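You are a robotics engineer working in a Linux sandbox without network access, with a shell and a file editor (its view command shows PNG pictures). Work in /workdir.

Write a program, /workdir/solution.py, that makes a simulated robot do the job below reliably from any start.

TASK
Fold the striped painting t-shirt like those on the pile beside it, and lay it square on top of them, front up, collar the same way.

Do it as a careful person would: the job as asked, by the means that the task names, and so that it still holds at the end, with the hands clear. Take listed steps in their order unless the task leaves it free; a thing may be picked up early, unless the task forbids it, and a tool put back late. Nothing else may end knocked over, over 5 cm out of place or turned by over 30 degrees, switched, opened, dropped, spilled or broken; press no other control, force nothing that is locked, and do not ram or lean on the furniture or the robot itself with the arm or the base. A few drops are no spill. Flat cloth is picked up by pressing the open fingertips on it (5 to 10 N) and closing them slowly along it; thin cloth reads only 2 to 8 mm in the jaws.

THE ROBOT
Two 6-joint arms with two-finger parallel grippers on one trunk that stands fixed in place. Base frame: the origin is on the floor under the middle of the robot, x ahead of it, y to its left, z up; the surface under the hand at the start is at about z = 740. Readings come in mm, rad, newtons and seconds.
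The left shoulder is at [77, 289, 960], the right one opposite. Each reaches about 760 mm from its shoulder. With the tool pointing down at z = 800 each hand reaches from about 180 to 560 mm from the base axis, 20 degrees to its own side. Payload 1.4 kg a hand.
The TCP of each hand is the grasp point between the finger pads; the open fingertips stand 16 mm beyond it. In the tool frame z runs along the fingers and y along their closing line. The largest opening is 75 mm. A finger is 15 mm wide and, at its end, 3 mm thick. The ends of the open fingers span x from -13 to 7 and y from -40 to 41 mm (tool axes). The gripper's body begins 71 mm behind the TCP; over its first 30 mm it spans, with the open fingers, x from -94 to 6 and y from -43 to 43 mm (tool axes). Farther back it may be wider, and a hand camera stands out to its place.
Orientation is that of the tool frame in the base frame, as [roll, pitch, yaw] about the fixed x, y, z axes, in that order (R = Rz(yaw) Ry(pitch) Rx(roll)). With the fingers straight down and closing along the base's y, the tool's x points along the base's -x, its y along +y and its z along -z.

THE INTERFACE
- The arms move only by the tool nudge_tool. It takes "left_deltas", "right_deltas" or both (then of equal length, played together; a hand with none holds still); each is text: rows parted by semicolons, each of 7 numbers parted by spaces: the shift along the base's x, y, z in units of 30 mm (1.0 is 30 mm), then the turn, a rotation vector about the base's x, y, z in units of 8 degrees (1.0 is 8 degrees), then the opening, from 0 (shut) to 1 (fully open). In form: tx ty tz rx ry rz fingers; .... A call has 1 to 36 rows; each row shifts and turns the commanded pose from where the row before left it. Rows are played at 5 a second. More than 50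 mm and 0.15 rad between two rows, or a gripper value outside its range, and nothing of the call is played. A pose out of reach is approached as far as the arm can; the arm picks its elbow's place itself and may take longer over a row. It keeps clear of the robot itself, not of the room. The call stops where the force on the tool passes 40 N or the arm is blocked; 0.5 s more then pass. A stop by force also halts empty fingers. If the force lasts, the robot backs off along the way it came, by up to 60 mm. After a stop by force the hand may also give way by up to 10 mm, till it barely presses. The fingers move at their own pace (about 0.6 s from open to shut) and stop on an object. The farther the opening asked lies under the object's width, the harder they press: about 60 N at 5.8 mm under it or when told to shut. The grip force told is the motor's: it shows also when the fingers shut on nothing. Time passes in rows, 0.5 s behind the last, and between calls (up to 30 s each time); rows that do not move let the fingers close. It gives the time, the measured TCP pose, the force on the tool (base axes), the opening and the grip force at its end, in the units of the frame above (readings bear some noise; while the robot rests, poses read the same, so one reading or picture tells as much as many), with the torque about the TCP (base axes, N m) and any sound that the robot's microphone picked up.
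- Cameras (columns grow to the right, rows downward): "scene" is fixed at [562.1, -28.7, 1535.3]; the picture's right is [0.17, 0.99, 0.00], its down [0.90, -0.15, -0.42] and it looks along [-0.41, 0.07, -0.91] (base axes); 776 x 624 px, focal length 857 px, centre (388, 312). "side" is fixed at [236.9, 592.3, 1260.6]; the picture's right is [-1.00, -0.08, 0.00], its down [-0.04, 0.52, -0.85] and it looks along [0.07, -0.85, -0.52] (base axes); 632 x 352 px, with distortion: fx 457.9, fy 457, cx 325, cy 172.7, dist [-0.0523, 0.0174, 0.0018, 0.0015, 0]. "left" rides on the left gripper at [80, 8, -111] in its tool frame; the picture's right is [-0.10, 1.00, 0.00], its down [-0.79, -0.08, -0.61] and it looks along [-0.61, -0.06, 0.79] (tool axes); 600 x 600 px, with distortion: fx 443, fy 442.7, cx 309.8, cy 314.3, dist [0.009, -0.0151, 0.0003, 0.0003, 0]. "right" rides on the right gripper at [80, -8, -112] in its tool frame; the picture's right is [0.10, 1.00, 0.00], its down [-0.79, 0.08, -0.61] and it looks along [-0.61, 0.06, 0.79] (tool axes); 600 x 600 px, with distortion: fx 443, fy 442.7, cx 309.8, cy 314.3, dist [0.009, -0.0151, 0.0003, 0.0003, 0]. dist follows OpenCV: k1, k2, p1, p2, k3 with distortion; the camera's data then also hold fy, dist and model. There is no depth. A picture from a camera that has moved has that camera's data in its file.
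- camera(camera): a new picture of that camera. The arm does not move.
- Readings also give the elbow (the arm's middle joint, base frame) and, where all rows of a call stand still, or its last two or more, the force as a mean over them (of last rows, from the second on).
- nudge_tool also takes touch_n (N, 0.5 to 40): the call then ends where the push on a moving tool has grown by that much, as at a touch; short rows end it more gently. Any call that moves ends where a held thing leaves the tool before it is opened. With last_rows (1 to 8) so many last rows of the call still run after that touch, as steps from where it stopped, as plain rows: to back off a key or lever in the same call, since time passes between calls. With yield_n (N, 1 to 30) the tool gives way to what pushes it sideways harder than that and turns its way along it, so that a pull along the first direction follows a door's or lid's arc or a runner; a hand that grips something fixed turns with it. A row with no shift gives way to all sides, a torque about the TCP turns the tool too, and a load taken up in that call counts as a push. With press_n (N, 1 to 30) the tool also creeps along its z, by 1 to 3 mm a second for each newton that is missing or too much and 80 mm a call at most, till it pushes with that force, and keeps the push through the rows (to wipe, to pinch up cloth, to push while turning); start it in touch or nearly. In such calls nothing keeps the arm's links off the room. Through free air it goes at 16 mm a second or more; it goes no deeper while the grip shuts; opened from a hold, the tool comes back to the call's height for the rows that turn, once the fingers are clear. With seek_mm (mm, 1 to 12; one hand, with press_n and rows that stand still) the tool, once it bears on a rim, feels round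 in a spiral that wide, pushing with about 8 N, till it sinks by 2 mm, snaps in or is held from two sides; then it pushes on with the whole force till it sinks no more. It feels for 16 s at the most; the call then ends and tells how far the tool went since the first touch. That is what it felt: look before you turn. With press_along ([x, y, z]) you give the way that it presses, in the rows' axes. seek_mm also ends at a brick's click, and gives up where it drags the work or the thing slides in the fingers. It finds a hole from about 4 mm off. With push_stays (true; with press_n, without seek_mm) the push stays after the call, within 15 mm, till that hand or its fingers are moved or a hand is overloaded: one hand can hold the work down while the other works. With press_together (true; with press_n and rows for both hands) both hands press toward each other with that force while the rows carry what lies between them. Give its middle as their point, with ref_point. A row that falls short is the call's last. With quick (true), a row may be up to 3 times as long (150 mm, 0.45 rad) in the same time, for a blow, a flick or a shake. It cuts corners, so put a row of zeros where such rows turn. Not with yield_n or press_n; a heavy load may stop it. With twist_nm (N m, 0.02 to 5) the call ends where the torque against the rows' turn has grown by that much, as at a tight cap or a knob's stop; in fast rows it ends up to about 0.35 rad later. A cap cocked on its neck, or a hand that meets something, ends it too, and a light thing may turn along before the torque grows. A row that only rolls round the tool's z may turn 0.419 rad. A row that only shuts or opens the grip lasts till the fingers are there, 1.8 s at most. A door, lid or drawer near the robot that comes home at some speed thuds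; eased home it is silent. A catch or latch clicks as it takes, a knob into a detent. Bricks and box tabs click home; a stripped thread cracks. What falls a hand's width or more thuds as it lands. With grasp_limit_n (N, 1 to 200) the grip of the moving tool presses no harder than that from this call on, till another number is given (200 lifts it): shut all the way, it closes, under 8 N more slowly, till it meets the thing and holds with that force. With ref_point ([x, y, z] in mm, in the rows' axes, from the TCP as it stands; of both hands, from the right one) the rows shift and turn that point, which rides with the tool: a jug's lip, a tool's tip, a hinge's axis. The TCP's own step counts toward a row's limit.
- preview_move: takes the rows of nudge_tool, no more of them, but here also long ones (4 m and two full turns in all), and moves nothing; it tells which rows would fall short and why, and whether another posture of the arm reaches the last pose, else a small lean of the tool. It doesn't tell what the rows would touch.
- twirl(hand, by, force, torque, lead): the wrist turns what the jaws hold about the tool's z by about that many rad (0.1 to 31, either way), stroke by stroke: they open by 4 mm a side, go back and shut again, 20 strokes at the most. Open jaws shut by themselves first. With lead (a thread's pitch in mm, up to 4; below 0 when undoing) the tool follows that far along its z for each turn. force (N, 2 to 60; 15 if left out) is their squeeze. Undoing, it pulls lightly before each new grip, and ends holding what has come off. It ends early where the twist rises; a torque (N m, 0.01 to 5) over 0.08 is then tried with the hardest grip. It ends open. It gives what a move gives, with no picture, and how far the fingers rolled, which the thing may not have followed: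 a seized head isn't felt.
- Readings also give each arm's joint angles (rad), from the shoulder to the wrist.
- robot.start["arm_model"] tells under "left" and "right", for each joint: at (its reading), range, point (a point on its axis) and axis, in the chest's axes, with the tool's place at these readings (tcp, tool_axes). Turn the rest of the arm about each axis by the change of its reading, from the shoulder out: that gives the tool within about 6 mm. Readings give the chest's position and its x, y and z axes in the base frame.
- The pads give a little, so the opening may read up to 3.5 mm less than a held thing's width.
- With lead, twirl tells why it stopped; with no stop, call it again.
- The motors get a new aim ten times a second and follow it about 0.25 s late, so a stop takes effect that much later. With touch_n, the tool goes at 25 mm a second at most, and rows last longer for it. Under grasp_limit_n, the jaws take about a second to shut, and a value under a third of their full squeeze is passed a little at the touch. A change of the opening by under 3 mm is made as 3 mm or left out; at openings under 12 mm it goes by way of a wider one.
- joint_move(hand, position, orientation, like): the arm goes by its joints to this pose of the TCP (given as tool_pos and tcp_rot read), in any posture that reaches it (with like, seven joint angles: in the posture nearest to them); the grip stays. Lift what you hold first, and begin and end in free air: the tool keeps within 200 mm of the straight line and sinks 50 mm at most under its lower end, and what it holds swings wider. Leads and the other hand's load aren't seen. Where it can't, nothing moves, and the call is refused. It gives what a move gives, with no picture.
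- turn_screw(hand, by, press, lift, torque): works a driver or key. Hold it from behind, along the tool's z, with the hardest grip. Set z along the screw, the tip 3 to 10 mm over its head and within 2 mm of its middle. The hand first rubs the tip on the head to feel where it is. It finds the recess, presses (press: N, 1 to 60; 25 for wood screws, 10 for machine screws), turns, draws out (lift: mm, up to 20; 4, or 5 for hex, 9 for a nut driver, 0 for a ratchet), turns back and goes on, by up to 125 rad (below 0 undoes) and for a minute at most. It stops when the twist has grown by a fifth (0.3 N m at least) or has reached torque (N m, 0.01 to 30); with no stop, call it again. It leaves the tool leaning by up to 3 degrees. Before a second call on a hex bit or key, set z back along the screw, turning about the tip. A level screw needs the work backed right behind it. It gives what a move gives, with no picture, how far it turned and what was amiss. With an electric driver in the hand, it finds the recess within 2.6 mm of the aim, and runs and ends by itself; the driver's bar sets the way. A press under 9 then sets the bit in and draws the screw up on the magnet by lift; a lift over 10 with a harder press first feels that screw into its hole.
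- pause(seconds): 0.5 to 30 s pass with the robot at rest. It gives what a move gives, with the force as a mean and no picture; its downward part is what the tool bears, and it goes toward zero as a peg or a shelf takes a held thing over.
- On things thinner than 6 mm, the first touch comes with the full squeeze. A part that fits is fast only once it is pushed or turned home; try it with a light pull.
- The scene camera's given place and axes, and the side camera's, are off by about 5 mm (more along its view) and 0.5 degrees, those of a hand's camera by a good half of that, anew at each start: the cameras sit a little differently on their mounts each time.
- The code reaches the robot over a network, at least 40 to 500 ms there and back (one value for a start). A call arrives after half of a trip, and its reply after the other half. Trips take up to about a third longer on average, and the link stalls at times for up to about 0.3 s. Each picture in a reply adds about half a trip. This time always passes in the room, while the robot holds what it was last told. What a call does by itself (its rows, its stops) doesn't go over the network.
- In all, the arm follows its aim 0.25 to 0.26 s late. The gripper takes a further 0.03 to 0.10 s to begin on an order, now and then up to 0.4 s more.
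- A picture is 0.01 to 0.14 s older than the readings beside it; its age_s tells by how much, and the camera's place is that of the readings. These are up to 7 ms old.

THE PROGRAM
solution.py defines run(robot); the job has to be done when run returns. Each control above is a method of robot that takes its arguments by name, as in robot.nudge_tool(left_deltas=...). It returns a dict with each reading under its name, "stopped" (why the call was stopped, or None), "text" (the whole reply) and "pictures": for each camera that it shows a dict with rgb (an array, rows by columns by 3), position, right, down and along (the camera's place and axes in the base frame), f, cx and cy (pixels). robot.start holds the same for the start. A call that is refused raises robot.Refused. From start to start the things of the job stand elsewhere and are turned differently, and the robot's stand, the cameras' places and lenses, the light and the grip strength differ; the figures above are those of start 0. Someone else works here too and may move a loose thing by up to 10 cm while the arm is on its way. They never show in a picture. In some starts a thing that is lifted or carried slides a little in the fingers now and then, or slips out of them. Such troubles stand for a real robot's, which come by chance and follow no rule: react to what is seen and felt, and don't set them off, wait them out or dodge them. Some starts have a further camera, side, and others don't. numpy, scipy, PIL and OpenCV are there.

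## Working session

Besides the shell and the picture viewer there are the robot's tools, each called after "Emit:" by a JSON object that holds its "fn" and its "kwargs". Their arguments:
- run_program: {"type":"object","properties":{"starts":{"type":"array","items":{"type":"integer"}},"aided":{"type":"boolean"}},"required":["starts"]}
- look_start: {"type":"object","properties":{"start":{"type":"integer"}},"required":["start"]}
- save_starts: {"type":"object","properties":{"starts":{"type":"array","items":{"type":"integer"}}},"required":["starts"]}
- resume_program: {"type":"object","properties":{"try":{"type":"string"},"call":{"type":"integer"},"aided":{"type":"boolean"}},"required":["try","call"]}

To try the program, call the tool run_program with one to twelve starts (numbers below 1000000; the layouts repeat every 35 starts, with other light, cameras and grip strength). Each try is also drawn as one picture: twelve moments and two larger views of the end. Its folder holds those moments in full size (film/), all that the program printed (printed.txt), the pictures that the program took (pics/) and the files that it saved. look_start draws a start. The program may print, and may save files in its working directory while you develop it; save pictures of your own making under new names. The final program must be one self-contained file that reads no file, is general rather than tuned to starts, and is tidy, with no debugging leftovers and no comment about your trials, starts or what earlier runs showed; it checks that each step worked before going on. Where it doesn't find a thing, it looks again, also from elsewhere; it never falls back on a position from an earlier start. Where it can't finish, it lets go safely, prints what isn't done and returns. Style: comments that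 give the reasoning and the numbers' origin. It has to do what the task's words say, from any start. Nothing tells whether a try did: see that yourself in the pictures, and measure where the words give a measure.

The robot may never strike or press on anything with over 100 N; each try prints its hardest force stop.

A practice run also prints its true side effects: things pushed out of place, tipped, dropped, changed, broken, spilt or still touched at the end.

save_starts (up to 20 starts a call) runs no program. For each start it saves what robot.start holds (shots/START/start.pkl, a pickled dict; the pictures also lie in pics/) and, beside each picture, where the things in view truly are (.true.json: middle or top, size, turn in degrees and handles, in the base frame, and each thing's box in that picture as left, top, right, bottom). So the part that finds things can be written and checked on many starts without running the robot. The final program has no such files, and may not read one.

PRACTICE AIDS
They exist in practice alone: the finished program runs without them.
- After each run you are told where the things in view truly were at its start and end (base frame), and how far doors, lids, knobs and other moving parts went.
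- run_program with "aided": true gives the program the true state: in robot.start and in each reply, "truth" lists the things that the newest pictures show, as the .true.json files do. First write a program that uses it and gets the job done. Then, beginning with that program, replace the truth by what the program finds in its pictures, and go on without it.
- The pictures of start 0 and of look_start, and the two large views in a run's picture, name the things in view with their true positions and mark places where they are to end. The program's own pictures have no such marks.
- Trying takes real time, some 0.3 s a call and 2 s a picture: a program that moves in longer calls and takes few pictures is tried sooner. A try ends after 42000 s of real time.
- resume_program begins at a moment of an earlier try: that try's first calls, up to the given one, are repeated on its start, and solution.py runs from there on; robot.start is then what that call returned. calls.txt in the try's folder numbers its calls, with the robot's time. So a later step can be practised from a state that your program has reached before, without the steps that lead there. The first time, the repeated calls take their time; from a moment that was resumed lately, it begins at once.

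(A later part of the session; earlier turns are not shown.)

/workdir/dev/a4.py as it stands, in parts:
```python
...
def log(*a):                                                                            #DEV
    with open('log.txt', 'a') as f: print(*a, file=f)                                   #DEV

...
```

```bash
cd /workdir && cat > dev/h32.py <<'E'
import glob,re,numpy as np,sys
np.set_printoptions(suppress=True,precision=1,linewidth=220)
num=lambda s:[float(x) for x in re.findall(r'-?\d+\.?\d*',s.replace('nan','0'))]
for d in sorted(sum([glob.glob(p) for p in sys.argv[1:]],[])):
    try: L=open(d+'/log.txt').read().split('\n')
    except: continue
    for i,l in enumerate(L):
        if not l.startswith('.. to push'): continue
        e=[k for k in range(i,len(L)) if L[k].startswith('.. pushed') or 'TROUBLE' in L[k]][0]
        S=[]
        for k in range(i,e):
            if 'SKIM' in L[k]:
                n=num(L[k]); o=num(L[k-1]) if L[k-1].startswith('     off') else [0]*12
                S.append('%4.0f:%4.1f/%+4.1f(%+.0f,%+.0f)'%(n[-2],n[-1]-750,n[3],o[3],o[11]))
        print(d[5:8],d[-3:],'x%3.0f'%n[-3],' '.join(S))
E
python3 dev/h32.py 'runs/035_*' 'runs/031_*' 'runs/030_*' 'runs/029_*'
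```

```text
029 184 x433 -432: 3.7/+0.0(-3,-3) -414: 1.8/+2.3(-2,-1) -379: 0.8/+1.5(+0,-2) -339: 1.9/+1.8(+0,-0) -300: 0.6/+0.9(+1,-1)
029 229 x384 -581: 1.9/+0.0(-1,-2) -563: 1.5/+4.1(-2,-2) -522:-0.5/+3.7(+0,-2) -477: 2.0/+5.2(-1,-3) -433: 0.9/+4.1(+0,-2) -388: 1.6/+4.2(+2,-3) -345: 2.4/+3.6(+1,-1) -299: 0.7/+2.1(+1,-4)
029 238 x383 -575: 4.0/+0.0(-3,-3) -557: 1.1/+2.0(-3,-0) -516: 0.3/+1.8(-1,-0) -470: 0.8/+2.5(-1,+0) -428: 1.1/+2.8(+0,-2) -385: 2.6/+2.7(+1,-3) -341:-0.9/+1.1(+1,-2) -296: 1.5/+3.0(+0,-0)
029 241 x334 -479: 3.9/+0.0(-2,-1) -461: 0.2/+2.1(-2,+2) -424: 0.9/+2.9(-0,-1) -381: 0.7/+3.0(-0,-2) -339: 2.0/+3.3(+1,-1) -298: 2.0/+2.3(+3,-0)
029 287 x336 -483: 2.0/+0.0(-2,-3) -464: 0.4/+4.0(-1,-2) -425: 1.5/+4.7(+1,-0) -383: 1.2/+4.2(+1,-1) -340: 1.0/+4.0(+0,-2) -297: 0.2/+4.1(+1,-1)
029 302 x332 -525: 2.8/+0.0(-2,-1) -505: 2.6/+3.2(-1,-2) -468: 2.7/+1.6(+1,+0) -424:-1.4/-0.1(+0,+0) -383: 2.7/+2.3(-0,-1) -340: 0.7/+0.7(+0,-1) -296:-1.0/+0.9(+1,-1)
029 316 x333 -530: 3.1/+0.0(-3,-1) -513: 2.2/+2.9(-1,-3) -471: 1.3/+1.7(+2,-2) -427: 0.2/+1.4(-1,-1) -386: 0.2/+2.2(-0,-4) -343: 2.1/+3.0(+0,-1) -300: 2.0/+1.8(-0,-1)
029 320 x331 -529: 3.9/+0.0(-2,-1) -513: 0.9/+2.1(-1,-2) -472: 1.0/+2.3(+0,-2) -429: 1.4/+2.3(+1,-1) -385:-0.1/+1.9(+1,-1) -341: 2.2/+3.0(-1,-4) -299: 2.7/+1.8(+1,-1)
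030 184 x434 -433: 2.6/+0.0(-3,-1) -414: 1.1/+3.4(-2,-2) -378: 0.0/+3.2(-1,-1) -339: 2.1/+4.2(-0,-2) -300: 0.7/+3.1(-1,+0)
030 184 x428  -86: 2.9/+0.0(-5,-1) -102: 0.4/+3.1(-3,-1) -146: 0.1/+3.8(-1,-1) -187: 0.0/+4.7(-2,-2) -229: 1.1/+5.7(-1,-0)
030 209 x335 -481: 3.3/+0.0(-2,-1) -461: 1.4/+2.7(-2,-2) -424:-0.2/+2.3(-1,-1) -382: 0.7/+3.5(-0,-1) -340: 1.1/+3.8(+1,-3) -298: 1.3/+3.6(+0,-1)
030 209 x326  -87: 4.2/+0.0(-2,-1) -105:-0.2/+1.8(-1,-2) -144: 0.6/+3.0(-0,-2) -188: 2.1/+3.4(-1,-2) -233: 0.4/+2.4(-1,-3) -276: 1.2/+2.9(-0,-2)
030 229 x386 -584: 3.5/+0.0(-0,-2) -565: 1.1/+2.5(-0,-2) -524:-0.2/+2.4(+0,-3) -479: 1.5/+3.6(+0,-2) -436: 3.2/+3.1(+2,-2) -389:-1.4/+0.9(-0,-1) -344: 1.8/+3.2(+0,-3) -301: 3.0/+2.5(+2,-1)
030 229 x379  -77: 3.1/+0.0(-3,-3)  -97: 0.5/+2.9(-2,-2) -139: 0.9/+3.4(-0,-2) -189: 1.8/+3.4(+0,-2) -236: 1.8/+2.7(-0,-2) -284:-0.8/+1.8(+0,-2) -333: 0.5/+3.6(+0,-2) -381: 2.9/+4.2(+0,+0)
030 233 x329 -527: 3.9/+0.0(-2,-2) -508: 0.6/+2.1(-2,-1) -469: 0.6/+2.5(+0,-4) -427: 2.1/+2.9(+2,+0) -383: 1.2/+1.9(+2,-2) -340: 0.7/+1.7(+2,-1) -296: 1.2/+2.0(+2,-2)
030 233 x318  -90: 4.2/+0.0(-3,+0) -108: 1.6/+1.8(-2,+0) -150:-0.3/+1.2(-1,-0) -194: 1.4/+2.4(-1,-3) -238: 1.0/+2.0(-1,-1) -284: 0.9/+2.0(-1,-2) -328: 1.0/+2.2(-1,-2)
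030 237 x330 -530: 3.7/+0.0(-2,-2) -510: 1.2/+2.3(-2,-3) -471: 0.3/+2.1(-0,-3) -429: 1.7/+2.8(+0,-0) -385: 1.3/+2.1(+1,-2) -341: 1.1/+1.8(+1,-1) -297: 0.5/+1.7(+1,-1)
030 237 x330  -97: 4.1/+0.0(-2,-1) -112: 0.2/+1.9(+0,-1) -154: 0.9/+2.7(+0,-1) -198: 1.1/+2.8(+2,-2) -241: 0.9/+2.7(+0,-1) -285: 1.1/+2.8(+1,-4) -328: 1.0/+2.7(+1,-2)
030 238 x380 -575: 3.0/+0.0(-1,-2) -557:-0.3/+3.0(-2,+1) -516: 2.6/+4.3(-0,-2) -475: 0.8/+2.7(-0,-1) -430: 0.9/+2.9(+1,+1) -384: 1.5/+3.0(+1,-1) -340: 2.3/+2.5(+2,+0) -299: 0.6/+1.2(-0,-2)
030 238 x386  -88: 5.1/+0.0(-2,-0) -105: 1.3/+0.9(-2,+1) -147: 1.3/+0.5(-2,-1) -191:-0.5/+0.3(+0,-0) -236: 1.2/+1.7(+0,-3) -280: 5.4/+1.5(+3,-2) -322: 5.6/-2.8(+11,+3) -366: 4.9/-7.5(+20,+9)
030 241 x335 -484: 4.6/+0.0(-2,-1) -462:-0.5/+1.4(-2,-3) -426: 0.6/+2.9(+1,-1) -383: 0.6/+3.3(+1,-4) -341: 1.4/+3.7(+2,-2) -297: 1.5/+3.3(+0,-2)
030 241 x324  -88: 2.6/+0.0(-3,-3) -108: 1.7/+3.4(-3,-2) -146:-1.9/+2.7(-2,-2) -190: 3.5/+5.6(-0,-2) -235: 0.6/+3.1(-3,+0) -278: 1.3/+3.5(-2,-1)
030 287 x338 -483: 2.0/+0.0(-1,-1) -463: 0.7/+4.0(-1,-1) -425: 0.6/+4.3(+1,-4) -382: 1.7/+4.7(+1,-4) -340: 1.7/+4.0(+2,-1) -298: 0.9/+3.3(+2,-1)
030 287 x324  -80: 2.3/+0.0(-3,+0) -100: 1.3/+3.7(-2,-1) -139: 0.5/+3.4(+0,-2) -186: 1.0/+3.9(+0,-3) -232: 1.7/+3.9(-0,-2) -278: 0.3/+3.3(-1,+2)
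030 302 x331 -526: 3.2/+0.0(-2,-3) -505:-0.2/+2.8(-0,-1) -469: 1.3/+4.0(+1,-1) -426: 1.7/+3.7(+4,-2) -381: 1.6/+3.0(+3,+2) -338: 1.8/+2.5(+2,-3) -297:-0.9/+1.7(+1,-2)
030 302 x323  -83: 2.4/+0.0(-3,-1) -101: 2.0/+3.6(-1,-2) -144: 0.8/+2.6(-2,-4) -189: 0.1/+2.7(+1,-1) -235: 0.4/+3.6(+1,-0) -281: 1.4/+4.2(-1,+2) -326:-0.5/+3.7(+1,-1)
030 316 x334 -534: 3.2/+0.0(-0,-1) -515: 0.7/+2.8(-1,+1) -475: 0.7/+3.1(+1,-3) -434: 3.6/+3.4(+2,-2) -388:-0.5/+0.8(+2,-1) -345: 0.0/+2.4(+3,-2) -301: 1.0/+3.4(+2,-0)
030 316 x330  -98: 6.4/+0.0(-2,-3) -112: 3.2/-0.4(+0,-0) -154: 0.4/-2.6(+2,-3) -197: 0.4/-2.0(+2,-1) -243: 0.9/-1.4(+2,+0) -287: 2.1/-1.3(+2,-2) -329:-0.8/-2.4(-0,-4)
030 320 x330 -528: 4.3/+0.0(-4,-1) -511: 0.7/+1.7(-2,-2) -470:-0.7/+2.0(-2,-2) -427:-0.5/+3.8(-2,-2) -384: 4.6/+5.2(-1,-2) -340:-0.5/+1.7(-1,-3) -298: 1.0/+3.2(-0,-1)
030 320 x334  -94: 3.9/+0.0(-0,-2) -109: 0.9/+2.1(+0,+0) -150: 0.2/+2.1(-0,-2) -192: 1.6/+2.9(+1,-2) -233: 5.2/+2.2(+4,-2) -273: 5.5/-1.9(+14,+3) -314: 4.7/-6.5(+22,+10)
030 323 x336 -528: 4.3/+0.0(-0,-1) -508: 0.4/+1.7(-0,-2) -469: 0.7/+2.3(+2,-1) -426: 0.9/+2.6(+2,-1) -383: 1.0/+2.8(+2,-2) -340: 1.2/+2.7(+2,-1) -299: 1.1/+2.5(+3,-0)
030 323 x322  -97: 4.6/+0.0(+0,-0) -112: 0.5/+1.4(+2,-1) -154: 0.1/+1.9(+2,+1) -197: 2.0/+2.8(+3,-2) -240: 0.4/+1.7(+2,-2) -282: 1.0/+2.3(+3,-2) -326: 1.0/+2.3(+1,-3)
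031 184 x434 -433: 4.7/+0.0(-3,+1) -413: 0.7/+1.3(-3,-1) -377: 1.0/+1.6(+1,-0) -338: 0.0/+1.6(+1,-1) -296:-1.7/+2.6(-0,-2)
031 184 x428  -82: 2.5/+0.0(-4,-1) -100: 1.0/+3.5(-2,-3) -140:-0.1/+3.6(-0,-0) -183: 1.6/+4.7(-2,-1) -228: 3.0/+4.1(-1,+1)
031 229 x388 -585: 2.8/+0.0(+0,-2) -567: 0.5/+3.2(-0,+0) -525: 0.6/+3.7(+0,-2) -480: 0.6/+4.1(+1,-0) -436: 2.7/+4.5(+1,-2) -390:-0.6/+2.8(+0,-0) -344: 1.9/+4.4(-0,-0) -300: 2.1/+3.5(+2,-2)
031 229 x384  -93: 4.6/+0.0(-1,-1) -110: 0.7/+1.4(-0,-1) -154:-1.2/+1.6(+1,-2) -198: 1.1/+3.8(-0,-0) -244: 0.9/+3.8(+0,+1) -291: 0.5/+3.8(+1,-0) -338: 0.9/+4.3(-1,-0) -383: 1.8/+4.4(+0,-4)
031 237 x331 -532: 3.6/+0.0(-2,-0) -512: 0.9/+2.4(-3,-3) -473: 1.4/+2.5(-0,-3) -430: 0.5/+2.1(-0,-3) -387: 1.0/+2.6(+0,-0) -343: 1.5/+2.6(+2,-3) -299: 1.1/+2.1(+0,-2)
031 237 x336 -102: 3.7/+0.0(-2,-1) -117: 1.3/+2.3(+0,-0) -160:-0.8/+2.1(-0,-1) -202: 1.2/+3.8(+1,+0) -244: 1.7/+3.7(+0,+0) -287: 1.0/+3.0(-0,-2) -330: 0.2/+3.1(+0,-1)
031 287 x335 -484: 2.6/+0.0(-1,-3) -464:-0.4/+3.4(-1,-0) -426: 1.4/+4.8(+0,-2) -383: 1.4/+4.4(+1,-2) -341: 2.1/+4.0(+2,+2) -298:-0.5/+2.9(+0,-2)
031 287 x325  -79:-0.3/+0.0(-2,-2)  -98: 1.4/+6.3(-2,-3) -139: 1.2/+5.9(+0,-2) -185: 1.4/+5.7(+1,-2) -232: 0.4/+5.3(+0,-3) -278: 2.3/+5.8(+1,-3)
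031 316 x332 -532: 1.5/+0.0(-4,-0) -512: 0.2/+4.5(-4,-2) -475: 3.9/+5.2(-1,-0) -430:-1.6/+2.3(-1,-1) -387: 0.5/+4.9(-0,-1) -345: 1.0/+5.5(+1,-0) -300: 3.3/+5.5(+1,-1)
031 316 x326  -91: 2.7/+0.0(-4,-2) -106:-0.3/+3.3(-2,-1) -149: 1.1/+4.6(-1,-4) -195:-0.1/+4.6(-2,-2) -238: 2.1/+5.7(-2,-2) -284: 1.5/+4.6(-0,-2) -328:-0.4/+4.0(-0,-2)
031 323 x332 -525: 4.0/+0.0(-2,-2) -505: 0.3/+2.0(-2,+0) -467: 0.2/+2.7(-0,-2) -424: 1.6/+3.5(+0,-3) -383: 1.5/+2.9(+2,-1) -340: 0.7/+2.4(+1,-2) -296: 1.9/+2.7(+1,-2)
031 323 x318  -91: 4.2/+0.0(-1,-1) -106: 1.5/+1.8(-1,-0) -149: 0.1/+1.3(-0,-4) -192: 0.6/+2.2(+0,-2) -236: 1.1/+2.6(+1,-1) -280: 1.4/+2.5(+1,+1) -324: 0.7/+2.1(-0,+0)
031 501 x334 -484: 4.6/+0.0(-1,+1) -464: 1.8/+1.4(-1,-1) -425:-0.1/+0.6(+1,-0) -384: 0.7/+1.7(-1,-3) -342: 4.0/+2.1(+1,-1) -301: 0.2/-1.0(+3,+1)
031 501 x334  -95: 6.9/+0.0(-2,+1) -109: 1.0/-0.9(+1,-0) -150: 0.7/-0.9(+1,-3) -194: 0.4/-0.6(-0,-1) -236: 2.9/-0.0(+2,-1) -274: 4.8/-2.0(+8,-1)
031 502 x338 -487: 6.5/+0.0(-1,-1) -467: 1.1/-0.5(-2,-2) -431: 0.7/-0.6(+2,-0) -386: 0.0/-0.3(+1,-2) -342:-0.7/+0.7(+1,-4) -300: 2.3/+2.4(+1,-0)
031 502 x329  -91: 6.5/+0.0(-2,-2) -108: 0.0/-0.5(-0,-1) -151: 0.2/+0.5(+1,-1) -193: 2.1/+1.3(-1,-0) -237: 2.8/+0.3(-0,-1) -283: 1.5/-1.5(+1,-1)
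031 503 x337 -533: 4.4/+0.0(-2,-4) -513: 1.2/+1.6(-3,-1) -474: 0.7/+1.4(+0,-1) -430: 0.5/+1.7(+0,-1) -387: 1.1/+2.2(+2,-2) -343: 1.7/+2.0(+2,-1) -300: 1.3/+1.3(+2,-1)
031 503 x318  -90: 5.0/+0.0(-4,-0) -106: 1.2/+1.0(-2,-0) -149: 0.3/+0.9(-1,-1) -194: 1.1/+1.6(-1,-1) -239: 1.6/+1.5(-2,-3) -284: 1.7/+0.8(-1,-1) -330:-0.6/+0.1(-1,-0)
031 504 x390 -485: 4.8/+0.0(-3,-2) -465: 0.6/+1.2(-3,-0) -427: 0.6/+1.6(-1,-1) -385: 0.9/+2.0(+1,-1) -343: 1.5/+2.1(+0,-1) -300: 1.1/+1.7(+1,-3)
031 504 x377  -85: 3.1/+0.0(-2,-3) -105: 1.6/+2.9(-2,-0) -145: 0.5/+2.3(+0,-2) -189: 1.1/+2.8(+1,+0) -234: 0.8/+2.7(-0,+0) -279: 1.5/+2.9(+0,-2)
031 505 x335 -581: 3.4/+0.0(-2,-3) -561: 0.0/+2.6(-2,-1) -521:-0.3/+3.6(-0,-2) -477: 1.2/+5.0(-0,-2) -433: 2.8/+4.8(+2,+0) -389: 2.0/+3.0(+1,-3) -343: 0.0/+1.9(+1,-0) -298: 1.9/+2.9(+1,-2)
031 505 x324  -89: 4.1/+0.0(-2,-0) -105: 1.5/+1.9(-2,-2) -149:-0.9/+1.4(-1,-1) -194: 1.7/+3.3(-1,-2) -240: 0.7/+2.6(-1,-2) -284: 0.8/+2.8(-0,-2) -331: 1.4/+3.1(+0,+1) -378: 1.1/+2.7(-0,-1)
031 506 x339 -586: 3.8/+0.0(-2,-1) -566: 0.1/+2.2(-2,-3) -526: 0.1/+3.0(-1,-1) -481: 1.8/+4.0(-1,-2) -436: 1.7/+3.1(-0,-1) -390: 0.6/+2.4(-0,-2) -344: 1.6/+2.8(+0,-2) -299: 0.6/+2.2(+2,+1)
031 506 x336  -88: 3.6/+0.0(-3,-0) -107: 1.1/+2.4(-2,-1) -148: 0.6/+2.3(-1,-1) -195: 0.7/+2.7(-1,-2) -242: 0.0/+3.0(-2,-2) -288: 1.9/+4.0(-1,-2) -334: 1.2/+3.1(-1,-1) -381: 1.2/+2.9(-2,-2)
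035 184 x435 -432: 5.2/+0.0(-3,-0) -412: 1.1/+0.8(-1,-2) -376: 0.9/+0.7(+1,-2) -336:-0.4/+0.8(+2,+1) -295:-1.5/+2.3(+1,-1)
035 184 x422  -78: 3.3/+0.0(-3,-2)  -97: 0.8/+2.7(-2,-2) -138:-1.1/+3.0(-0,-0) -180: 2.3/+5.1(-2,-2) -222: 5.2/+3.7(+2,+1)
035 229 x384 -587: 3.1/+0.0(-1,-0) -567: 0.6/+2.9(-1,-1) -526: 1.2/+3.3(+1,-2) -482: 1.0/+3.1(+0,-0) -437: 0.9/+3.1(+1,-2) -392: 2.4/+3.2(+2,-2) -345:-0.5/+1.7(+0,-3) -300: 1.5/+3.2(-0,+1)
035 229 x378  -93: 8.4/+0.0(-2,-1) -110: 1.4/-2.4(-1,-1) -153:-0.2/-2.7(-2,-2) -197: 1.6/-1.5(-2,-1) -244:-0.2/-2.2(-0,-0) -289: 2.4/-1.0(+0,-1) -334: 1.9/-2.4(+1,-2) -379: 1.7/-3.4(+2,-0)
035 237 x331 -530: 2.7/+0.0(-3,+0) -510: 1.3/+3.3(-3,-0) -471:-0.2/+3.0(-1,-1) -429: 1.8/+4.2(-0,-1) -386: 1.1/+3.4(+2,-0) -342: 1.4/+3.2(+1,-0) -297: 1.0/+2.9(+1,-1)
035 237 x330  -91: 3.4/+0.0(-3,-0) -109: 0.9/+2.6(-2,-2) -151: 0.0/+2.7(-0,-2) -194: 1.2/+3.8(-1,-1) -238: 1.6/+3.5(-1,-3) -283: 0.6/+3.0(-1,-2) -326:-0.1/+3.4(-2,-1)
035 239 x333 -534: 3.8/+0.0(-2,-2) -514: 0.2/+2.2(-1,-2) -473: 0.7/+3.0(-0,-2) -431: 0.0/+3.2(-1,-3) -386: 0.9/+4.3(+1,-4) -343: 3.2/+4.4(+2,-2) -297: 0.5/+2.2(+2,-3)
035 239 x320  -84: 8.4/+0.0(+1,-1) -100: 2.3/-2.4(+3,-1) -143: 0.4/-3.7(+4,-0) -191: 0.4/-3.1(+4,-2) -237: 0.4/-2.5(+4,-2) -284: 1.3/-1.9(+4,-2) -332: 0.9/-2.2(+4,-2)
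035 284 x338 -481: 3.0/+0.0(-1,+0) -460: 1.4/+3.0(-1,-2) -424: 1.7/+2.5(+2,-1) -382: 1.7/+1.9(+1,-3) -339:-1.9/+1.2(-0,-3) -296: 2.3/+4.1(+1,-2)
035 284 x327  -85: 4.6/+0.0(-2,-0) -104: 1.5/+1.4(-1,-1) -142:-1.0/+0.9(+0,-1) -188: 0.3/+2.9(-1,-2) -232: 2.1/+3.5(+0,-2) -276: 2.0/+2.5(+1,+0)
035 287 x338 -483: 3.3/+0.0(-0,-1) -464: 1.2/+2.7(+0,+1) -423:-0.7/+2.5(+1,-2) -382: 1.3/+4.2(+1,-2) -340: 1.7/+3.9(+2,-2) -298: 2.0/+3.2(+2,-2)
035 287 x325  -80: 2.0/+0.0(-2,-1)  -99: 0.3/+4.0(-1,+0) -140: 0.7/+4.7(+0,-2) -186: 1.6/+5.0(+1,-2) -233: 1.6/+4.5(+1,-3) -278: 2.9/+3.8(+5,-0)
035 316 x333 -534: 3.8/+0.0(-2,-1) -514: 1.4/+2.2(-2,-2) -474:-0.1/+1.8(-0,-2) -432: 4.1/+2.9(+0,-1) -387:-0.4/-0.2(+1,-2) -344:-0.2/+1.2(+2,-1) -300: 0.8/+2.4(+1,-1)
035 316 x333  -92: 2.5/+0.0(-1,+0) -107: 1.2/+3.5(+1,-1) -151:-0.4/+3.3(+1,-0) -197: 1.2/+4.7(+2,-3) -241: 2.2/+4.5(+1,-0) -284: 0.4/+3.3(+2,-1) -329: 0.1/+3.9(+2,-1)
035 319 x338 -482: 4.1/+0.0(-0,-1) -464: 1.4/+1.9(-2,+2) -423:-0.2/+1.4(+1,-1) -381: 2.0/+2.7(+1,-2) -339:-0.2/+1.7(+2,-2) -298: 2.5/+2.9(+4,+0)
035 319 x322  -87: 3.9/+0.0(-1,-2) -106:-0.7/+2.1(-2,-3) -147: 2.9/+3.7(-1,-1) -189: 1.5/+1.9(-0,-3) -236: 0.8/+1.4(-1,-1) -280: 1.0/+1.6(-0,-1)
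035 331 x340 -582: 4.5/+0.0(-1,-1) -563:-0.5/+1.5(-0,-1) -524: 0.7/+3.0(+0,-1) -477: 1.7/+3.2(+2,-0) -434: 1.0/+2.5(+0,-1) -389: 1.7/+2.5(+1,-2) -344: 0.4/+1.8(+2,-1) -298: 1.9/+2.4(+2,-3)
035 331 x346  -86: 3.7/+0.0(-3,-1) -103: 1.1/+2.3(-1,-1) -146: 0.4/+2.2(-1,+1) -194: 0.5/+2.9(-0,-2) -240: 1.7/+3.3(+1,+0) -286: 3.2/+2.6(+4,-0) -331: 3.5/+0.4(+9,+6) -377: 3.9/-2.0(+12,+4)
035 333 x391 -637: 4.7/+0.0(-2,-1) -618: 0.4/+1.3(-1,-2) -578: 1.2/+1.9(+1,-2) -532: 1.7/+1.6(+1,-1) -486: 0.9/+1.0(+1,+0) -441: 0.7/+1.1(+0,-1) -395: 0.9/+1.4(+0,-2) -350: 0.8/+1.4(+2,-1) -304: 0.7/+1.6(+1,+2)
035 333 x391  -82: 6.6/+0.0(+1,-2) -102: 0.9/-0.6(-0,-1) -143: 1.3/-0.5(+2,-1) -190: 1.1/-0.8(+2,-1) -237: 1.7/-0.9(+1,-2) -286: 0.6/-1.7(+2,-2) -333:-0.1/-1.3(+1,+1) -381: 0.9/-0.2(+0,-1) -426: 3.3/-0.2(+3,+3)
035 334 x387 -584: 2.8/+0.0(-2,-0) -566: 0.9/+3.2(-2,-1) -524: 1.0/+3.3(-0,-2) -480: 1.7/+3.3(+1,-2) -435: 1.1/+2.6(+0,-2) -390: 0.8/+2.5(+1,-1) -345: 1.1/+2.7(+1,-2) -300:-0.2/+2.7(+1,-1)
035 334 x378  -89: 7.7/+0.0(-1,-1) -107: 1.4/-1.7(-0,-1) -149:-0.6/-2.1(-1,-1) -194: 1.6/-0.6(+1,+0) -240: 0.5/-1.2(+1,-1) -285: 1.7/-0.7(+1,-3) -330: 0.3/-1.4(+1,-0) -377: 1.4/-0.7(-0,-4)
035 506 x338 -584: 3.3/+0.0(-3,-2) -566:-0.1/+2.7(-1,+0) -526: 1.9/+3.8(-1,-1) -480: 1.5/+2.9(-0,-0) -435: 1.5/+2.3(+0,-1) -390: 1.6/+1.8(+1,-3) -344:-0.3/+1.3(+2,-2) -298: 2.0/+2.5(-0,+0)
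035 506 x334  -84: 4.3/+0.0(-2,-2) -104: 0.6/+1.7(-3,-0) -146: 0.3/+2.2(+1,-1) -193: 1.6/+2.9(+0,-2) -240: 1.5/+2.2(-0,-2) -286: 1.0/+1.8(+0,+0) -335:-0.5/+1.8(-1,+0) -381: 2.0/+3.3(-2,-1)
```

```bash
cd /workdir && sed -n '/^class Shape/,$p' dev/s4.py; tail -22 runs/037_start355/calls.txt | cut -c1-220; tail -30 runs/037_start357/calls.txt | cut -c1-200
```

```text
class Shape:
    """The partly folded shirt from above. Its own axes go by the first fold, its far edge:
    across, away from the robot, and along, to the left."""

    def __init__(self, region, angle):
        self.region = region
        for _ in range(2):
            self.turn_to(angle)
            stations = np.arange(self.ends[0] + 60, self.ends[1] - 30, 8)
            far = [self.sides(along)[1] for along in stations]
            angle -= np.degrees(np.arctan(np.polyfit(stations, far, 1)[0]))
        self.turn_to(angle)

    def turn_to(self, angle):
        """Set its own axes, and its cells and its two ends in these."""
        self.angle, self.axes = angle, np.array([heading(angle), heading(angle + 90)])
        self.across, self.along = self.axes
        self.points = GRID[self.region > 0] @ self.axes.T
        self.ends = np.array([self.points[:, 1].min(), self.points[:, 1].max()])

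    def sides(self, along):
        """The near and the far edge at this place along the shirt."""
        across = self.points[abs(self.points[:, 1] - along) < 12, 0]
        return np.array([across.min(), across.max()])

    def edge(self, near, inward):
        """Where a line that runs inward through a point near the outline meets the cloth."""
        line = near + np.arange(-12, 40)[:, None] * inward
        rows, columns = np.int32(np.round((line - CORNER) / CELL)).T
        return line[self.region[rows, columns].argmax()]

    def widths(self):
        """Its width at five places from the shoulders to the hem."""
        return np.array([np.ptp(self.sides(along))
                         for along in np.linspace(self.ends[0] + 50, self.ends[1] - 25, 5)])

    def corners(self, end):
        """The near and the far corner at the right (0) or left (1) end, in its own axes.
        Corners are rounded, so the side is taken 60 mm and the end 14 mm away from them."""
        outward = 2 * end - 1
        sides = self.sides(self.ends[end] - 60 * outward)
        lines = [self.points[abs(self.points[:, 0] - x) < 5, 1] for x in sides + [14, -14]]
        return np.c_[sides, [line.max() if end else line.min() for line in lines]]


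251 479.6 s nudge_tool
252 480.1 s camera
253 481.8 s nudge_tool
254 482.4 s camera
255 489.8 s nudge_tool
256 491.2 s nudge_tool
257 492.8 s nudge_tool
258 494.4 s nudge_tool
259 494.9 s preview_move
260 497.1 s nudge_tool
261 497.6 s preview_move
262 499.2 s nudge_tool
263 499.8 s preview_move
264 502.7 s nudge_tool
265 507.2 s nudge_tool
266 513.0 s nudge_tool
267 513.4 s camera
268 515.4 s nudge_tool
269 515.8 s camera
270 517.7 s nudge_tool
271 519.5 s nudge_tool
272 520.8 s nudge_tool
189 329.9 s nudge_tool
190 331.2 s nudge_tool
191 332.6 s nudge_tool
192 334.1 s nudge_tool
193 335.7 s nudge_tool
194 337.2 s nudge_tool
195 338.6 s nudge_tool
196 340.3 s nudge_tool
197 342.3 s nudge_tool
198 343.4 s nudge_tool
199 345.6 s nudge_tool
200 346.0 s camera
201 347.5 s nudge_tool
202 348.0 s camera
203 349.5 s nudge_tool
204 351.3 s nudge_tool
205 351.7 s camera
206 353.7 s nudge_tool
207 354.1 s camera
208 358.5 s nudge_tool
209 360.1 s nudge_tool
210 361.4 s nudge_tool
211 363.0 s nudge_tool
212 364.5 s nudge_tool
213 366.4 s nudge_tool
214 367.6 s nudge_tool
215 369.5 s nudge_tool
216 370.0 s camera
217 371.6 s nudge_tool
218 371.9 s camera
```

```bash
cd /workdir && grep -E 'SHAPE|TRUTH shape|edges|GRIP|S4 len|RESULT|TRUTH done' runs/035_start319/log.txt runs/035_start184/log.txt | cut -c1-260
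```

```text
runs/035_start319/log.txt:    GRIP [3.2 2.9] lag [-1.6  3.8 -0.5  0.4]
runs/035_start319/log.txt:    TRUTH shape  low [ 340. -371.  750.] [-91.] [0]
runs/035_start319/log.txt:    TRUTH shape t up [ 330. -375.  771.] [-89.] [0]
runs/035_start319/log.txt:    TRUTH shape hirt [477. 172. 745.] [412. 425. 742. 558. 357. 746. 412.  72. 750. 287. 137. 741.] [454. -24. 743.] [775.]
runs/035_start319/log.txt:    SHAPE angle -13.1 ends [ 68.6 504.7] corners [318.5 123.7 549.6  89.1] [296.1 504.  547.4 501.5] widths [221.  321.1 252.3 251.4 246.9]
runs/035_start319/log.txt:    edges [399.9 410.9 265.3 145.3] flaps [ 70.5 140.4]
runs/035_start319/log.txt:    GRIP [3.  3.5] lag [ 0.2 -1.1  2.4 -3.7]
runs/035_start319/log.txt:    TRUTH shape  low [ 340. -371.  750.] [-91.] [0]
runs/035_start319/log.txt:    TRUTH shape t up [ 330. -375.  771.] [-89.] [0]
runs/035_start319/log.txt:    TRUTH shape hirt [507. 169. 748.] [536. 387. 760. 548. 368. 746. 417.  75. 756. 498.  75. 761.] [456. -21. 742.] [785.]
runs/035_start319/log.txt:    SHAPE angle -11.0 ends [ 51.9 490.1] corners [387.9  60.  553.7  73.3] [397.4 487.9 552.  487.5] widths [166.  161.2 160.8 159.3 154.8]
runs/035_start319/log.txt:    GRIP [2.3 4.2] lag [ 8.2  6.9 -7.5  9.1]
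runs/035_start319/log.txt:    GRIP [2.8 4.2] lag [ 1.7  4.7 -7.2  8.9]
runs/035_start319/log.txt:    S4 length 391 span 128 aside 0 skew -0.9
runs/035_start319/log.txt:    TRUTH done  low [ 449. -163.  750.] [-13.] [0]
runs/035_start319/log.txt:    TRUTH done t up [ 438. -173.  771.] [-11.] [0]
runs/035_start319/log.txt:    TRUTH done hirt [ 436. -176.  795.] [ 454.  -96.  793.  469.  -99.  788.  411. -117.  792.  384. -156.  800.] [448. -63. 788.] [823.]
runs/035_start319/log.txt:    RESULT [ 5.4 -8.4] [ 3.2 20.4]
runs/035_start184/log.txt:    GRIP [3.5 3.1] lag [-4.9  3.5 -1.2 -2.8]
runs/035_start184/log.txt:    TRUTH shape  low [ 440. -320.  750.] [-91.] [0]
runs/035_start184/log.txt:    TRUTH shape t up [ 430. -325.  771.] [-89.] [0]
runs/035_start184/log.txt:    TRUTH shape hirt [507. 178. 744.] [445. 431. 742. 590. 367. 753. 440.  76. 747. 291. 135. 741.] [487. -21. 742.] [758.]
runs/035_start184/log.txt:    SHAPE angle -13.5 ends [ 80.3 520. ] corners [298.8 139.6 573.3  96.1] [323.9 519.2 571.  514.2] widths [259.5 330.9 248.8 248.5 246.4]
runs/035_start184/log.txt:    edges [433.1 416.7 283.2 146. ] flaps [ 65.8 149.9]
runs/035_start184/log.txt:    GRIP [2.9 3.3] lag [-0.1 -1.1  3.  -3.9]
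runs/035_start184/log.txt:    TRUTH shape  low [ 440. -320.  750.] [-91.] [0]
runs/035_start184/log.txt:    TRUTH shape t up [ 430. -325.  771.] [-89.] [0]
runs/035_start184/log.txt:    TRUTH shape hirt [533. 174. 747.] [540. 405. 760. 580. 372. 753. 439.  80. 746. 552.  69. 761.] [484. -17. 742.] [770.]
runs/035_start184/log.txt:    SHAPE angle -11.7 ends [ 64.8 504. ] corners [398.2  85.7 575.5  80.3] [402.8 501.5 575.1 497.7] widths [177.3 169.4 166.8 169.9 171.9]
runs/035_start184/log.txt:    GRIP [3.5 2.9] lag [ 2.9  4.1 -5.4  7.2]
runs/035_start184/log.txt:    S4 length 392 span 139 aside -3 skew -2.5
runs/035_start184/log.txt:    TRUTH done  low [ 476. -146.  750.] [-9.] [0]
runs/035_start184/log.txt:    TRUTH done t up [ 453. -153.  771.] [-10.] [0]
runs/035_start184/log.txt:    TRUTH done hirt [ 448. -152.  795.] [ 438.  -55.  796.  475.  -64.  788.  397. -114.  808.  449. -147.  793.] [465. -44. 793.] [821.]
runs/035_start184/log.txt:    RESULT [3.8 5.2] [5.4 5.9]
```

```bash
cd /workdir && cat > dev/h33.py <<'E'
import glob,re,numpy as np,sys
np.set_printoptions(suppress=True,precision=1,linewidth=220)
num=lambda s:[float(x) for x in re.findall(r'-?\d+\.?\d*',s.replace('nan','0'))]
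rows=[];names=[]
for d in sorted(sum([glob.glob(p) for p in sys.argv[1:]],[])):
    try: L=open(d+'/log.txt').read().split('\n')
    except: continue
    S=[i for i,l in enumerate(L) if l.startswith('    SHAPE')]
    if len(S)<2: continue
    i=S[1]; s=num(L[i]); T=[l for l in L[:i] if 'TRUTH shape hirt' in l]
    if not T: continue
    t=num(T[-1]); a=np.radians(s[0]); ax=np.array([[np.cos(a),np.sin(a)],[-np.sin(a),np.cos(a)]])
    neck=ax@t[15:17]; c=np.array(t[3:15]).reshape(4,3)[:,:2]@ax.T
    G=[num(l)[:2] for l in L[i:] if l.startswith('    GRIP')]
    D=[l for l in L if 'TRUTH done hirt' in l]; U=[l for l in L if 'TRUTH done t up' in l]; R=[l for l in L if 'RESULT' in l]
    if not D or not R: continue
    dn=num(D[-1]); u=num(U[-1]); b=np.radians(u[3]+89); bx=np.array([[np.cos(b),np.sin(b)],[-np.sin(b),np.cos(b)]])
    mid=bx@(np.array(dn[:2])-u[:2]); nk=bx@(np.array(dn[15:17])-u[:2]); sl=(np.array(dn[3:15]).reshape(4,3)[:,:2]-u[:2])@bx.T
    r=num(R[-1])
    rows.append([neck[0]-s[3],s[5]-neck[0],s[4]-s[1],s[6]-s[1],s[12],s[5]-c[3,0],c[3,1]-s[1],G[0][0],len(G),mid[1],nk[1],sl[3,1],sl[2,1],r[3],-r[1],r[3]-r[1]+187]); names.append(d[5:8]+' '+d[-3:])
R=np.array(rows); cols='near far cL cR chest cuffIn cuffAl grip n midY neckY sl2 sl1 left right W'.split()
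print('       ',' '.join('%6s'%c for c in cols))
for n,r in zip(names,R): print(n,' '.join('%6.1f'%x if j==7 else '%6.0f'%x for j,x in enumerate(r)))
print('mean   ',' '.join('%6.1f'%x for x in R.mean(0))); print('sd     ',' '.join('%6.1f'%x for x in R.std(0)))
C=np.corrcoef(R.T)
for k in(7,11,13,15): print(cols[k],{c:float(round(x,2)) for c,x in zip(cols,C[k])})
E
python3 dev/h33.py 'runs/035_*' 'runs/031_*' 'runs/030_*'
```

```text
          near    far     cL     cR  chest cuffIn cuffAl   grip      n   midY  neckY    sl2    sl1   left  right      W
030 184     89     95     20     18    176     69     95    2.2      1      9     -4     75     31     29      5    221
030 209     90     89     20     16    177     65    102    6.2      1     -3     -2      2     53      6      9    202
030 229     83    103     25     17    173     77    116    1.9      1      8     -0     27     30     26      2    215
030 233     97     90     27     17    176     62     93    5.3      1      2     -1      5     51     14      7    208
030 237     84     96     19     17    173     86     81    3.2      1     -6     18      7     59     12     14    213
030 238     97     88     27     14    180     79     97    3.4      1     -5     -9     -1     34      4     14    205
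030 241     87     90     16     14    172     62    112    2.9      1      2     -0     22     55      4      3    194
030 287     86     99     21     16    174     78    105    3.6      1      8      9     29     39     17      5    210
030 302     87     96     28     18    174     44    107    3.1      1      4     -0     44     33     11     12    210
030 316     87     91     16     18    174     72    113    2.3      1     -8     -5     61     35      5     15    207
030 320    101     81     20     14    180     65    103    3.1      1     -3    -20      4     40     -0     12    199
030 323     83     93     17     14    175     56    112    2.8      1     -6      5     26     52      2     11    200
031 184     86     89     16     16    174     48    114    3.3      1      2     -4     -5     57      6      4    197
031 229     82    100     27     20    169     74    120    2.2      1     -1      3     99      5     16      4    207
031 237     81     95     16     19    176     52    108    2.9      1     -4     -3     51     46      2      9    198
031 287     93     96     21     17    180     74     94    3.8      1      9      7     18     37     19      2    208
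031 316     88     96     27     19    172     58    106    3.0      1     -5      7     39     54      6      6    200
031 323     94     91     23     14    179     64    102    4.2      1     -3     -1     60     51      5     11    203
031 501     89     88     17     17    173     74    115    3.0      1     -2      2     58     59      0      6    193
031 502     89     88     16     15    172     83    103    3.5      1     -4     -1     26     23      2      9    198
031 503    100     87     24     16    177     63     88    6.1      1     -3    -11     34     39      8     11    206
031 504     87     87     15     16    171     66    108    3.4      1      2      1     32     27     10      3    199
031 505     92     88     17     16    179     65    107    3.2      1     -3    -14     31     40      5      7    199
031 506     81     94     20     16    170     58    109    2.0      2     -3     -0     47      6     10      7    204
035 184     79     98     21     16    169     49    115    3.5      1      5      9      5     62      6     -5    188
035 229     80     96     13     17    173     67    108    3.0      1     -1      5     63     54     -0      6    192
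035 237     84    101     26     21    169     86    116    2.9      1     -4      7     29     50      7      8    202
035 239     84     95     21     15    167     78    115    2.5      3      0      4     29     48     12      9    208
035 284     91     91     21     18    178     69     90    4.4      1      3     -7     -3     47     12      8    206
035 287     88     91     15     16    177     71    109    3.4      1     12      7     20     53     15    -10    192
035 316     86     90     17     16    169     46    102    2.8      1     -4     -3     32     45      0      8    195
035 319     64    102      8     21    161     79    117    2.3      2      1     13     56     38     20      8    216
035 331     69     97      3     16    162     45    116    2.2      3     11     -4     42     29     16      1    204
035 333     90    100     33     17    167     57     75    5.2      1     -0      6    -17     47      5      6    198
035 334     88     89     17     14    175     51    108    3.0      1     -3      3     41     61     -4      6    189
035 506     73    100     12     18    167     36     83    3.9      1      1     13     19     35     13      7    207
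mean      86.3   93.4   19.5   16.7  173.0   64.7  104.6    3.3    1.2    0.3    0.8   30.8   42.3    8.9    6.7  202.6
sd         7.6    5.1    5.9    2.0    4.6   12.6   10.9    1.0    0.5    5.1    7.5   24.5   13.7    7.4    4.9    7.6
grip {'near': 0.5, 'far': -0.31, 'cL': 0.34, 'cR': -0.21, 'chest': 0.36, 'cuffIn': -0.1, 'cuffAl': -0.63, 'grip': 1.0, 'n': -0.34, 'midY': -0.08, 'neckY': -0.1, 'sl2': -0.53, 'sl1': 0.32, 'left': -0.18, 'right': 0.1, 'W': -0.11}
sl2 {'near': -0.3, 'far': 0.22, 'cL': -0.19, 'cR': 0.36, 'chest': -0.19, 'cuffIn': 0.09, 'cuffAl': 0.47, 'grip': -0.53, 'n': 0.14, 'midY': -0.05, 'neckY': 0.03, 'sl2': 1.0, 'sl1': -0.41, 'left': 0.16, 'right': 0.04, 'W': 0.18}
left {'near': -0.27, 'far': 0.55, 'cL': 0.02, 'cR': 0.4, 'chest': -0.2, 'cuffIn': 0.24, 'cuffAl': -0.05, 'grip': -0.18, 'n': 0.25, 'midY': 0.69, 'neckY': 0.24, 'sl2': 0.16, 'sl1': -0.42, 'left': 1.0, 'right': -0.29, 'W': 0.79}
W {'near': -0.1, 'far': 0.4, 'cL': 0.16, 'cR': 0.4, 'chest': -0.08, 'cuffIn': 0.34, 'cuffAl': -0.22, 'grip': -0.11, 'n': 0.21, 'midY': 0.2, 'neckY': 0.08, 'sl2': 0.18, 'sl1': -0.46, 'left': 0.79, 'right': 0.36, 'W': 1.0}
```

```bash
cd /workdir && cat > dev/h34.py <<'E'
import glob,re,numpy as np,sys
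np.set_printoptions(suppress=True,precision=1,linewidth=220)
num=lambda s:[float(x) for x in re.findall(r'-?\d+\.?\d*',s.replace('nan','0'))]
rows=[];names=[]
for d in sorted(sum([glob.glob(p) for p in sys.argv[1:]],[])):
    try: L=open(d+'/log.txt').read().split('\n')
    except: continue
    S=[i for i,l in enumerate(L) if l.startswith('    SHAPE')]
    if len(S)<2: continue
    def get(i):
        s=num(L[i]); T=[l for l in L[:i] if 'TRUTH shape hirt' in l]
        t=num(T[-1]); a=np.radians(s[0]); ax=np.array([[np.cos(a),np.sin(a)],[-np.sin(a),np.cos(a)]])
        return s,ax,ax@t[15:17],np.array(t[3:15]).reshape(4,3)[:,:2]@ax.T
    try: s0,ax0,n0,c0=get(S[0]); s,ax,n,c=get(S[1])
    except Exception as e: continue
    e=num([l for l in L if l.startswith('    edges')][0]); cuff=ax0@e[2:4]
    G=[num(l)[:2] for l in L[S[1]:] if l.startswith('    GRIP')]; G2=[num(l) for l in L[S[0]:S[1]] if l.startswith('    GRIP')]
    rows.append([cuff[1]-s0[1],c0[3,1]-s0[1],c0[3,1]-n0[1],cuff[0]-n0[0],c0[3,0]-n0[0],c[3,1]-s[1],c[3,1]-n[1],c[3,0]-n[0],s0[5]-n0[0],n[0]-s[3],s[5]-n[0],s[4]-s[1],e[5],G2[0][1],G[0][0]]); names.append(d[5:8]+' '+d[-3:])
R=np.array(rows); cols='estAl trueAl trueAlN estX trueX afterAl afterAlN afterX far0 near far cL flap g2 grip'.split()
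print('       ',' '.join('%7s'%c for c in cols))
for i in np.argsort(R[:,0]): print(names[i],' '.join('%7.1f'%x if j>12 else '%7.0f'%x for j,x in enumerate(R[i])))
print('mean   ',' '.join('%7.1f'%x for x in R.mean(0))); print('sd     ',' '.join('%7.1f'%x for x in R.std(0)))
C=np.corrcoef(R.T)
for k in(5,9,14): print(cols[k],{c:float(round(x,2)) for c,x in zip(cols,C[k])})
E
python3 dev/h34.py 'runs/035_*' 'runs/031_*' 'runs/030_*'; for f in f15 f16 f17 f18; do echo $f; grep -n "turn = np" dev/$f.py; done
```

```text
          estAl  trueAl trueAlN    estX   trueX afterAl afterAlN  afterX    far0    near     far      cL    flap      g2    grip
031 502     104      98      83    -245    -243     103      90       5      84      89      88      16     143     2.9     3.5
031 504     105      96      83    -245    -244     108      95      22      84      87      87      15     143     4.1     3.4
030 241     106      97      84    -242    -242     112      99      28      88      87      90      16     148     2.9     2.9
035 287     107      99      87    -243    -243     109      97      20      89      88      91      15     147     3.1     3.4
030 320     108      97      84    -250    -245     103      89      16      79     101      81      20     146     2.4     3.1
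030 209     108      96      88    -236    -236     102      94      24      87      90      89      20     141     3.1     6.2
031 184     109     101      86    -244    -243     114     100      41      88      86      89      16     151     2.9     3.3
035 334     111      98      85    -246    -242     108      95      38      87      88      89      17     146     2.8     3.0
030 316     111     107      89    -241    -239     113      94      20      90      87      91      16     150     3.0     2.3
031 505     111      99      89    -245    -240     107      97      23      86      92      88      17     146     2.8     3.2
031 501     113     103      86    -246    -244     115      97      14      85      89      88      17     149     2.5     3.0
030 184     114     103      89    -243    -240      95      81      26      91      89      95      20     150     2.4     2.2
031 506     115     107      92    -240    -240     109      91      36      90      81      94      20     149     3.1     2.0
035 229     117     109      90    -241    -239     108      92      29      95      80      96      13     151     3.0     3.0
031 323     117     104      95    -241    -241     102      90      27      89      94      91      23     150     3.9     4.2
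030 238     118     106      96    -239    -236      97      84       9      85      97      88      27     143     2.6     3.4
030 323     119     106      96    -241    -239     112     101      37      91      83      93      17     151     3.1     2.8
031 287     125     108      96    -238    -234      94      83      23      94      93      96      21     147     2.5     3.8
035 284     125     107      99    -239    -233      90      80      22      87      91      91      21     145     2.3     4.4
031 237     126     116     100    -239    -231     108      92      43      93      81      95      16     150     3.2     2.9
030 237     128     118     103    -237    -226      81      64      10      92      84      96      19     146     3.2     3.2
035 184     128     119     106    -237    -227     115      98      49      95      79      98      21     150     3.3     3.5
030 233     129     116     103    -240    -232      93      77      28      87      97      90      27     148     3.5     5.3
035 316     130     119      99    -242    -234     102      84      44      88      86      90      17     149     2.8     2.8
035 331     131     123     109    -236    -226     116     100      52      95      69      97       3     151     3.7     2.2
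031 503     131     117     105    -240    -230      88      77      24      85     100      87      24     142     2.6     6.1
035 506     132     119     106    -235    -227      83      70      64      99      73     100      12     151     2.2     3.9
030 302     132     119     107    -237    -236     107      91      53      93      87      96      28     150     3.6     3.1
035 319     133     130     119    -222    -199     117     102      23     102      64     102       8     140     3.5     2.3
035 333     136     122     111    -240    -223      75      64      43      95      90     100      33     144     2.7     5.2
035 239     137     138     123    -229    -203     115     100      17      93      84      95      21     141     4.4     2.5
030 287     137     125     116    -236    -218     105      93      21      95      86      99      21     147     4.6     3.6
035 237     141     142     126    -226    -205     116      96      15      99      84     101      26     141     5.4     2.9
031 229     144     138     125    -230    -209     120     103      26      97      82     100      27     144     3.7     2.2
030 229     144     135     120    -232    -211     116      97      27      99      83     103      25     146     5.2     1.9
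031 316     145     134     118    -233    -218     106      87      38      93      88      96      27     146     3.2     3.0
mean      123.0   113.0    99.8  -238.7  -231.0   104.6    90.1    28.8    90.8    86.3    93.4    19.5   146.8     3.2     3.3
sd         12.3    13.3    13.1     5.8    12.7    10.9    10.1    13.3     5.1     7.6     5.1     5.9     3.4     0.8     1.0
afterAl {'estAl': -0.05, 'trueAl': 0.15, 'trueAlN': 0.09, 'estX': 0.2, 'trueX': 0.16, 'afterAl': 1.0, 'afterAlN': 0.96, 'afterX': -0.04, 'far0': 0.15, 'near': -0.39, 'far': 0.1, 'cL': -0.31, 'flap': 0.06, 'g2': 0.48, 'grip': -0.63}
near {'estAl': -0.3, 'trueAl': -0.41, 'trueAlN': -0.38, 'estX': -0.55, 'trueX': -0.46, 'afterAl': -0.39, 'afterAlN': -0.33, 'afterX': -0.43, 'far0': -0.73, 'near': 1.0, 'far': -0.67, 'cL': 0.6, 'flap': -0.17, 'g2': -0.26, 'grip': 0.5}
grip {'estAl': -0.07, 'trueAl': -0.23, 'trueAlN': -0.13, 'estX': -0.17, 'trueX': -0.18, 'afterAl': -0.63, 'afterAlN': -0.5, 'afterX': -0.03, 'far0': -0.31, 'near': 0.5, 'far': -0.31, 'cL': 0.34, 'flap': -0.29, 'g2': -0.26, 'grip': 1.0}
f15
f16
f17
f18
506:        turn = np.array([0, np.clip(cuff[1] - shape.ends[0] - 108, 0, 45)])
```

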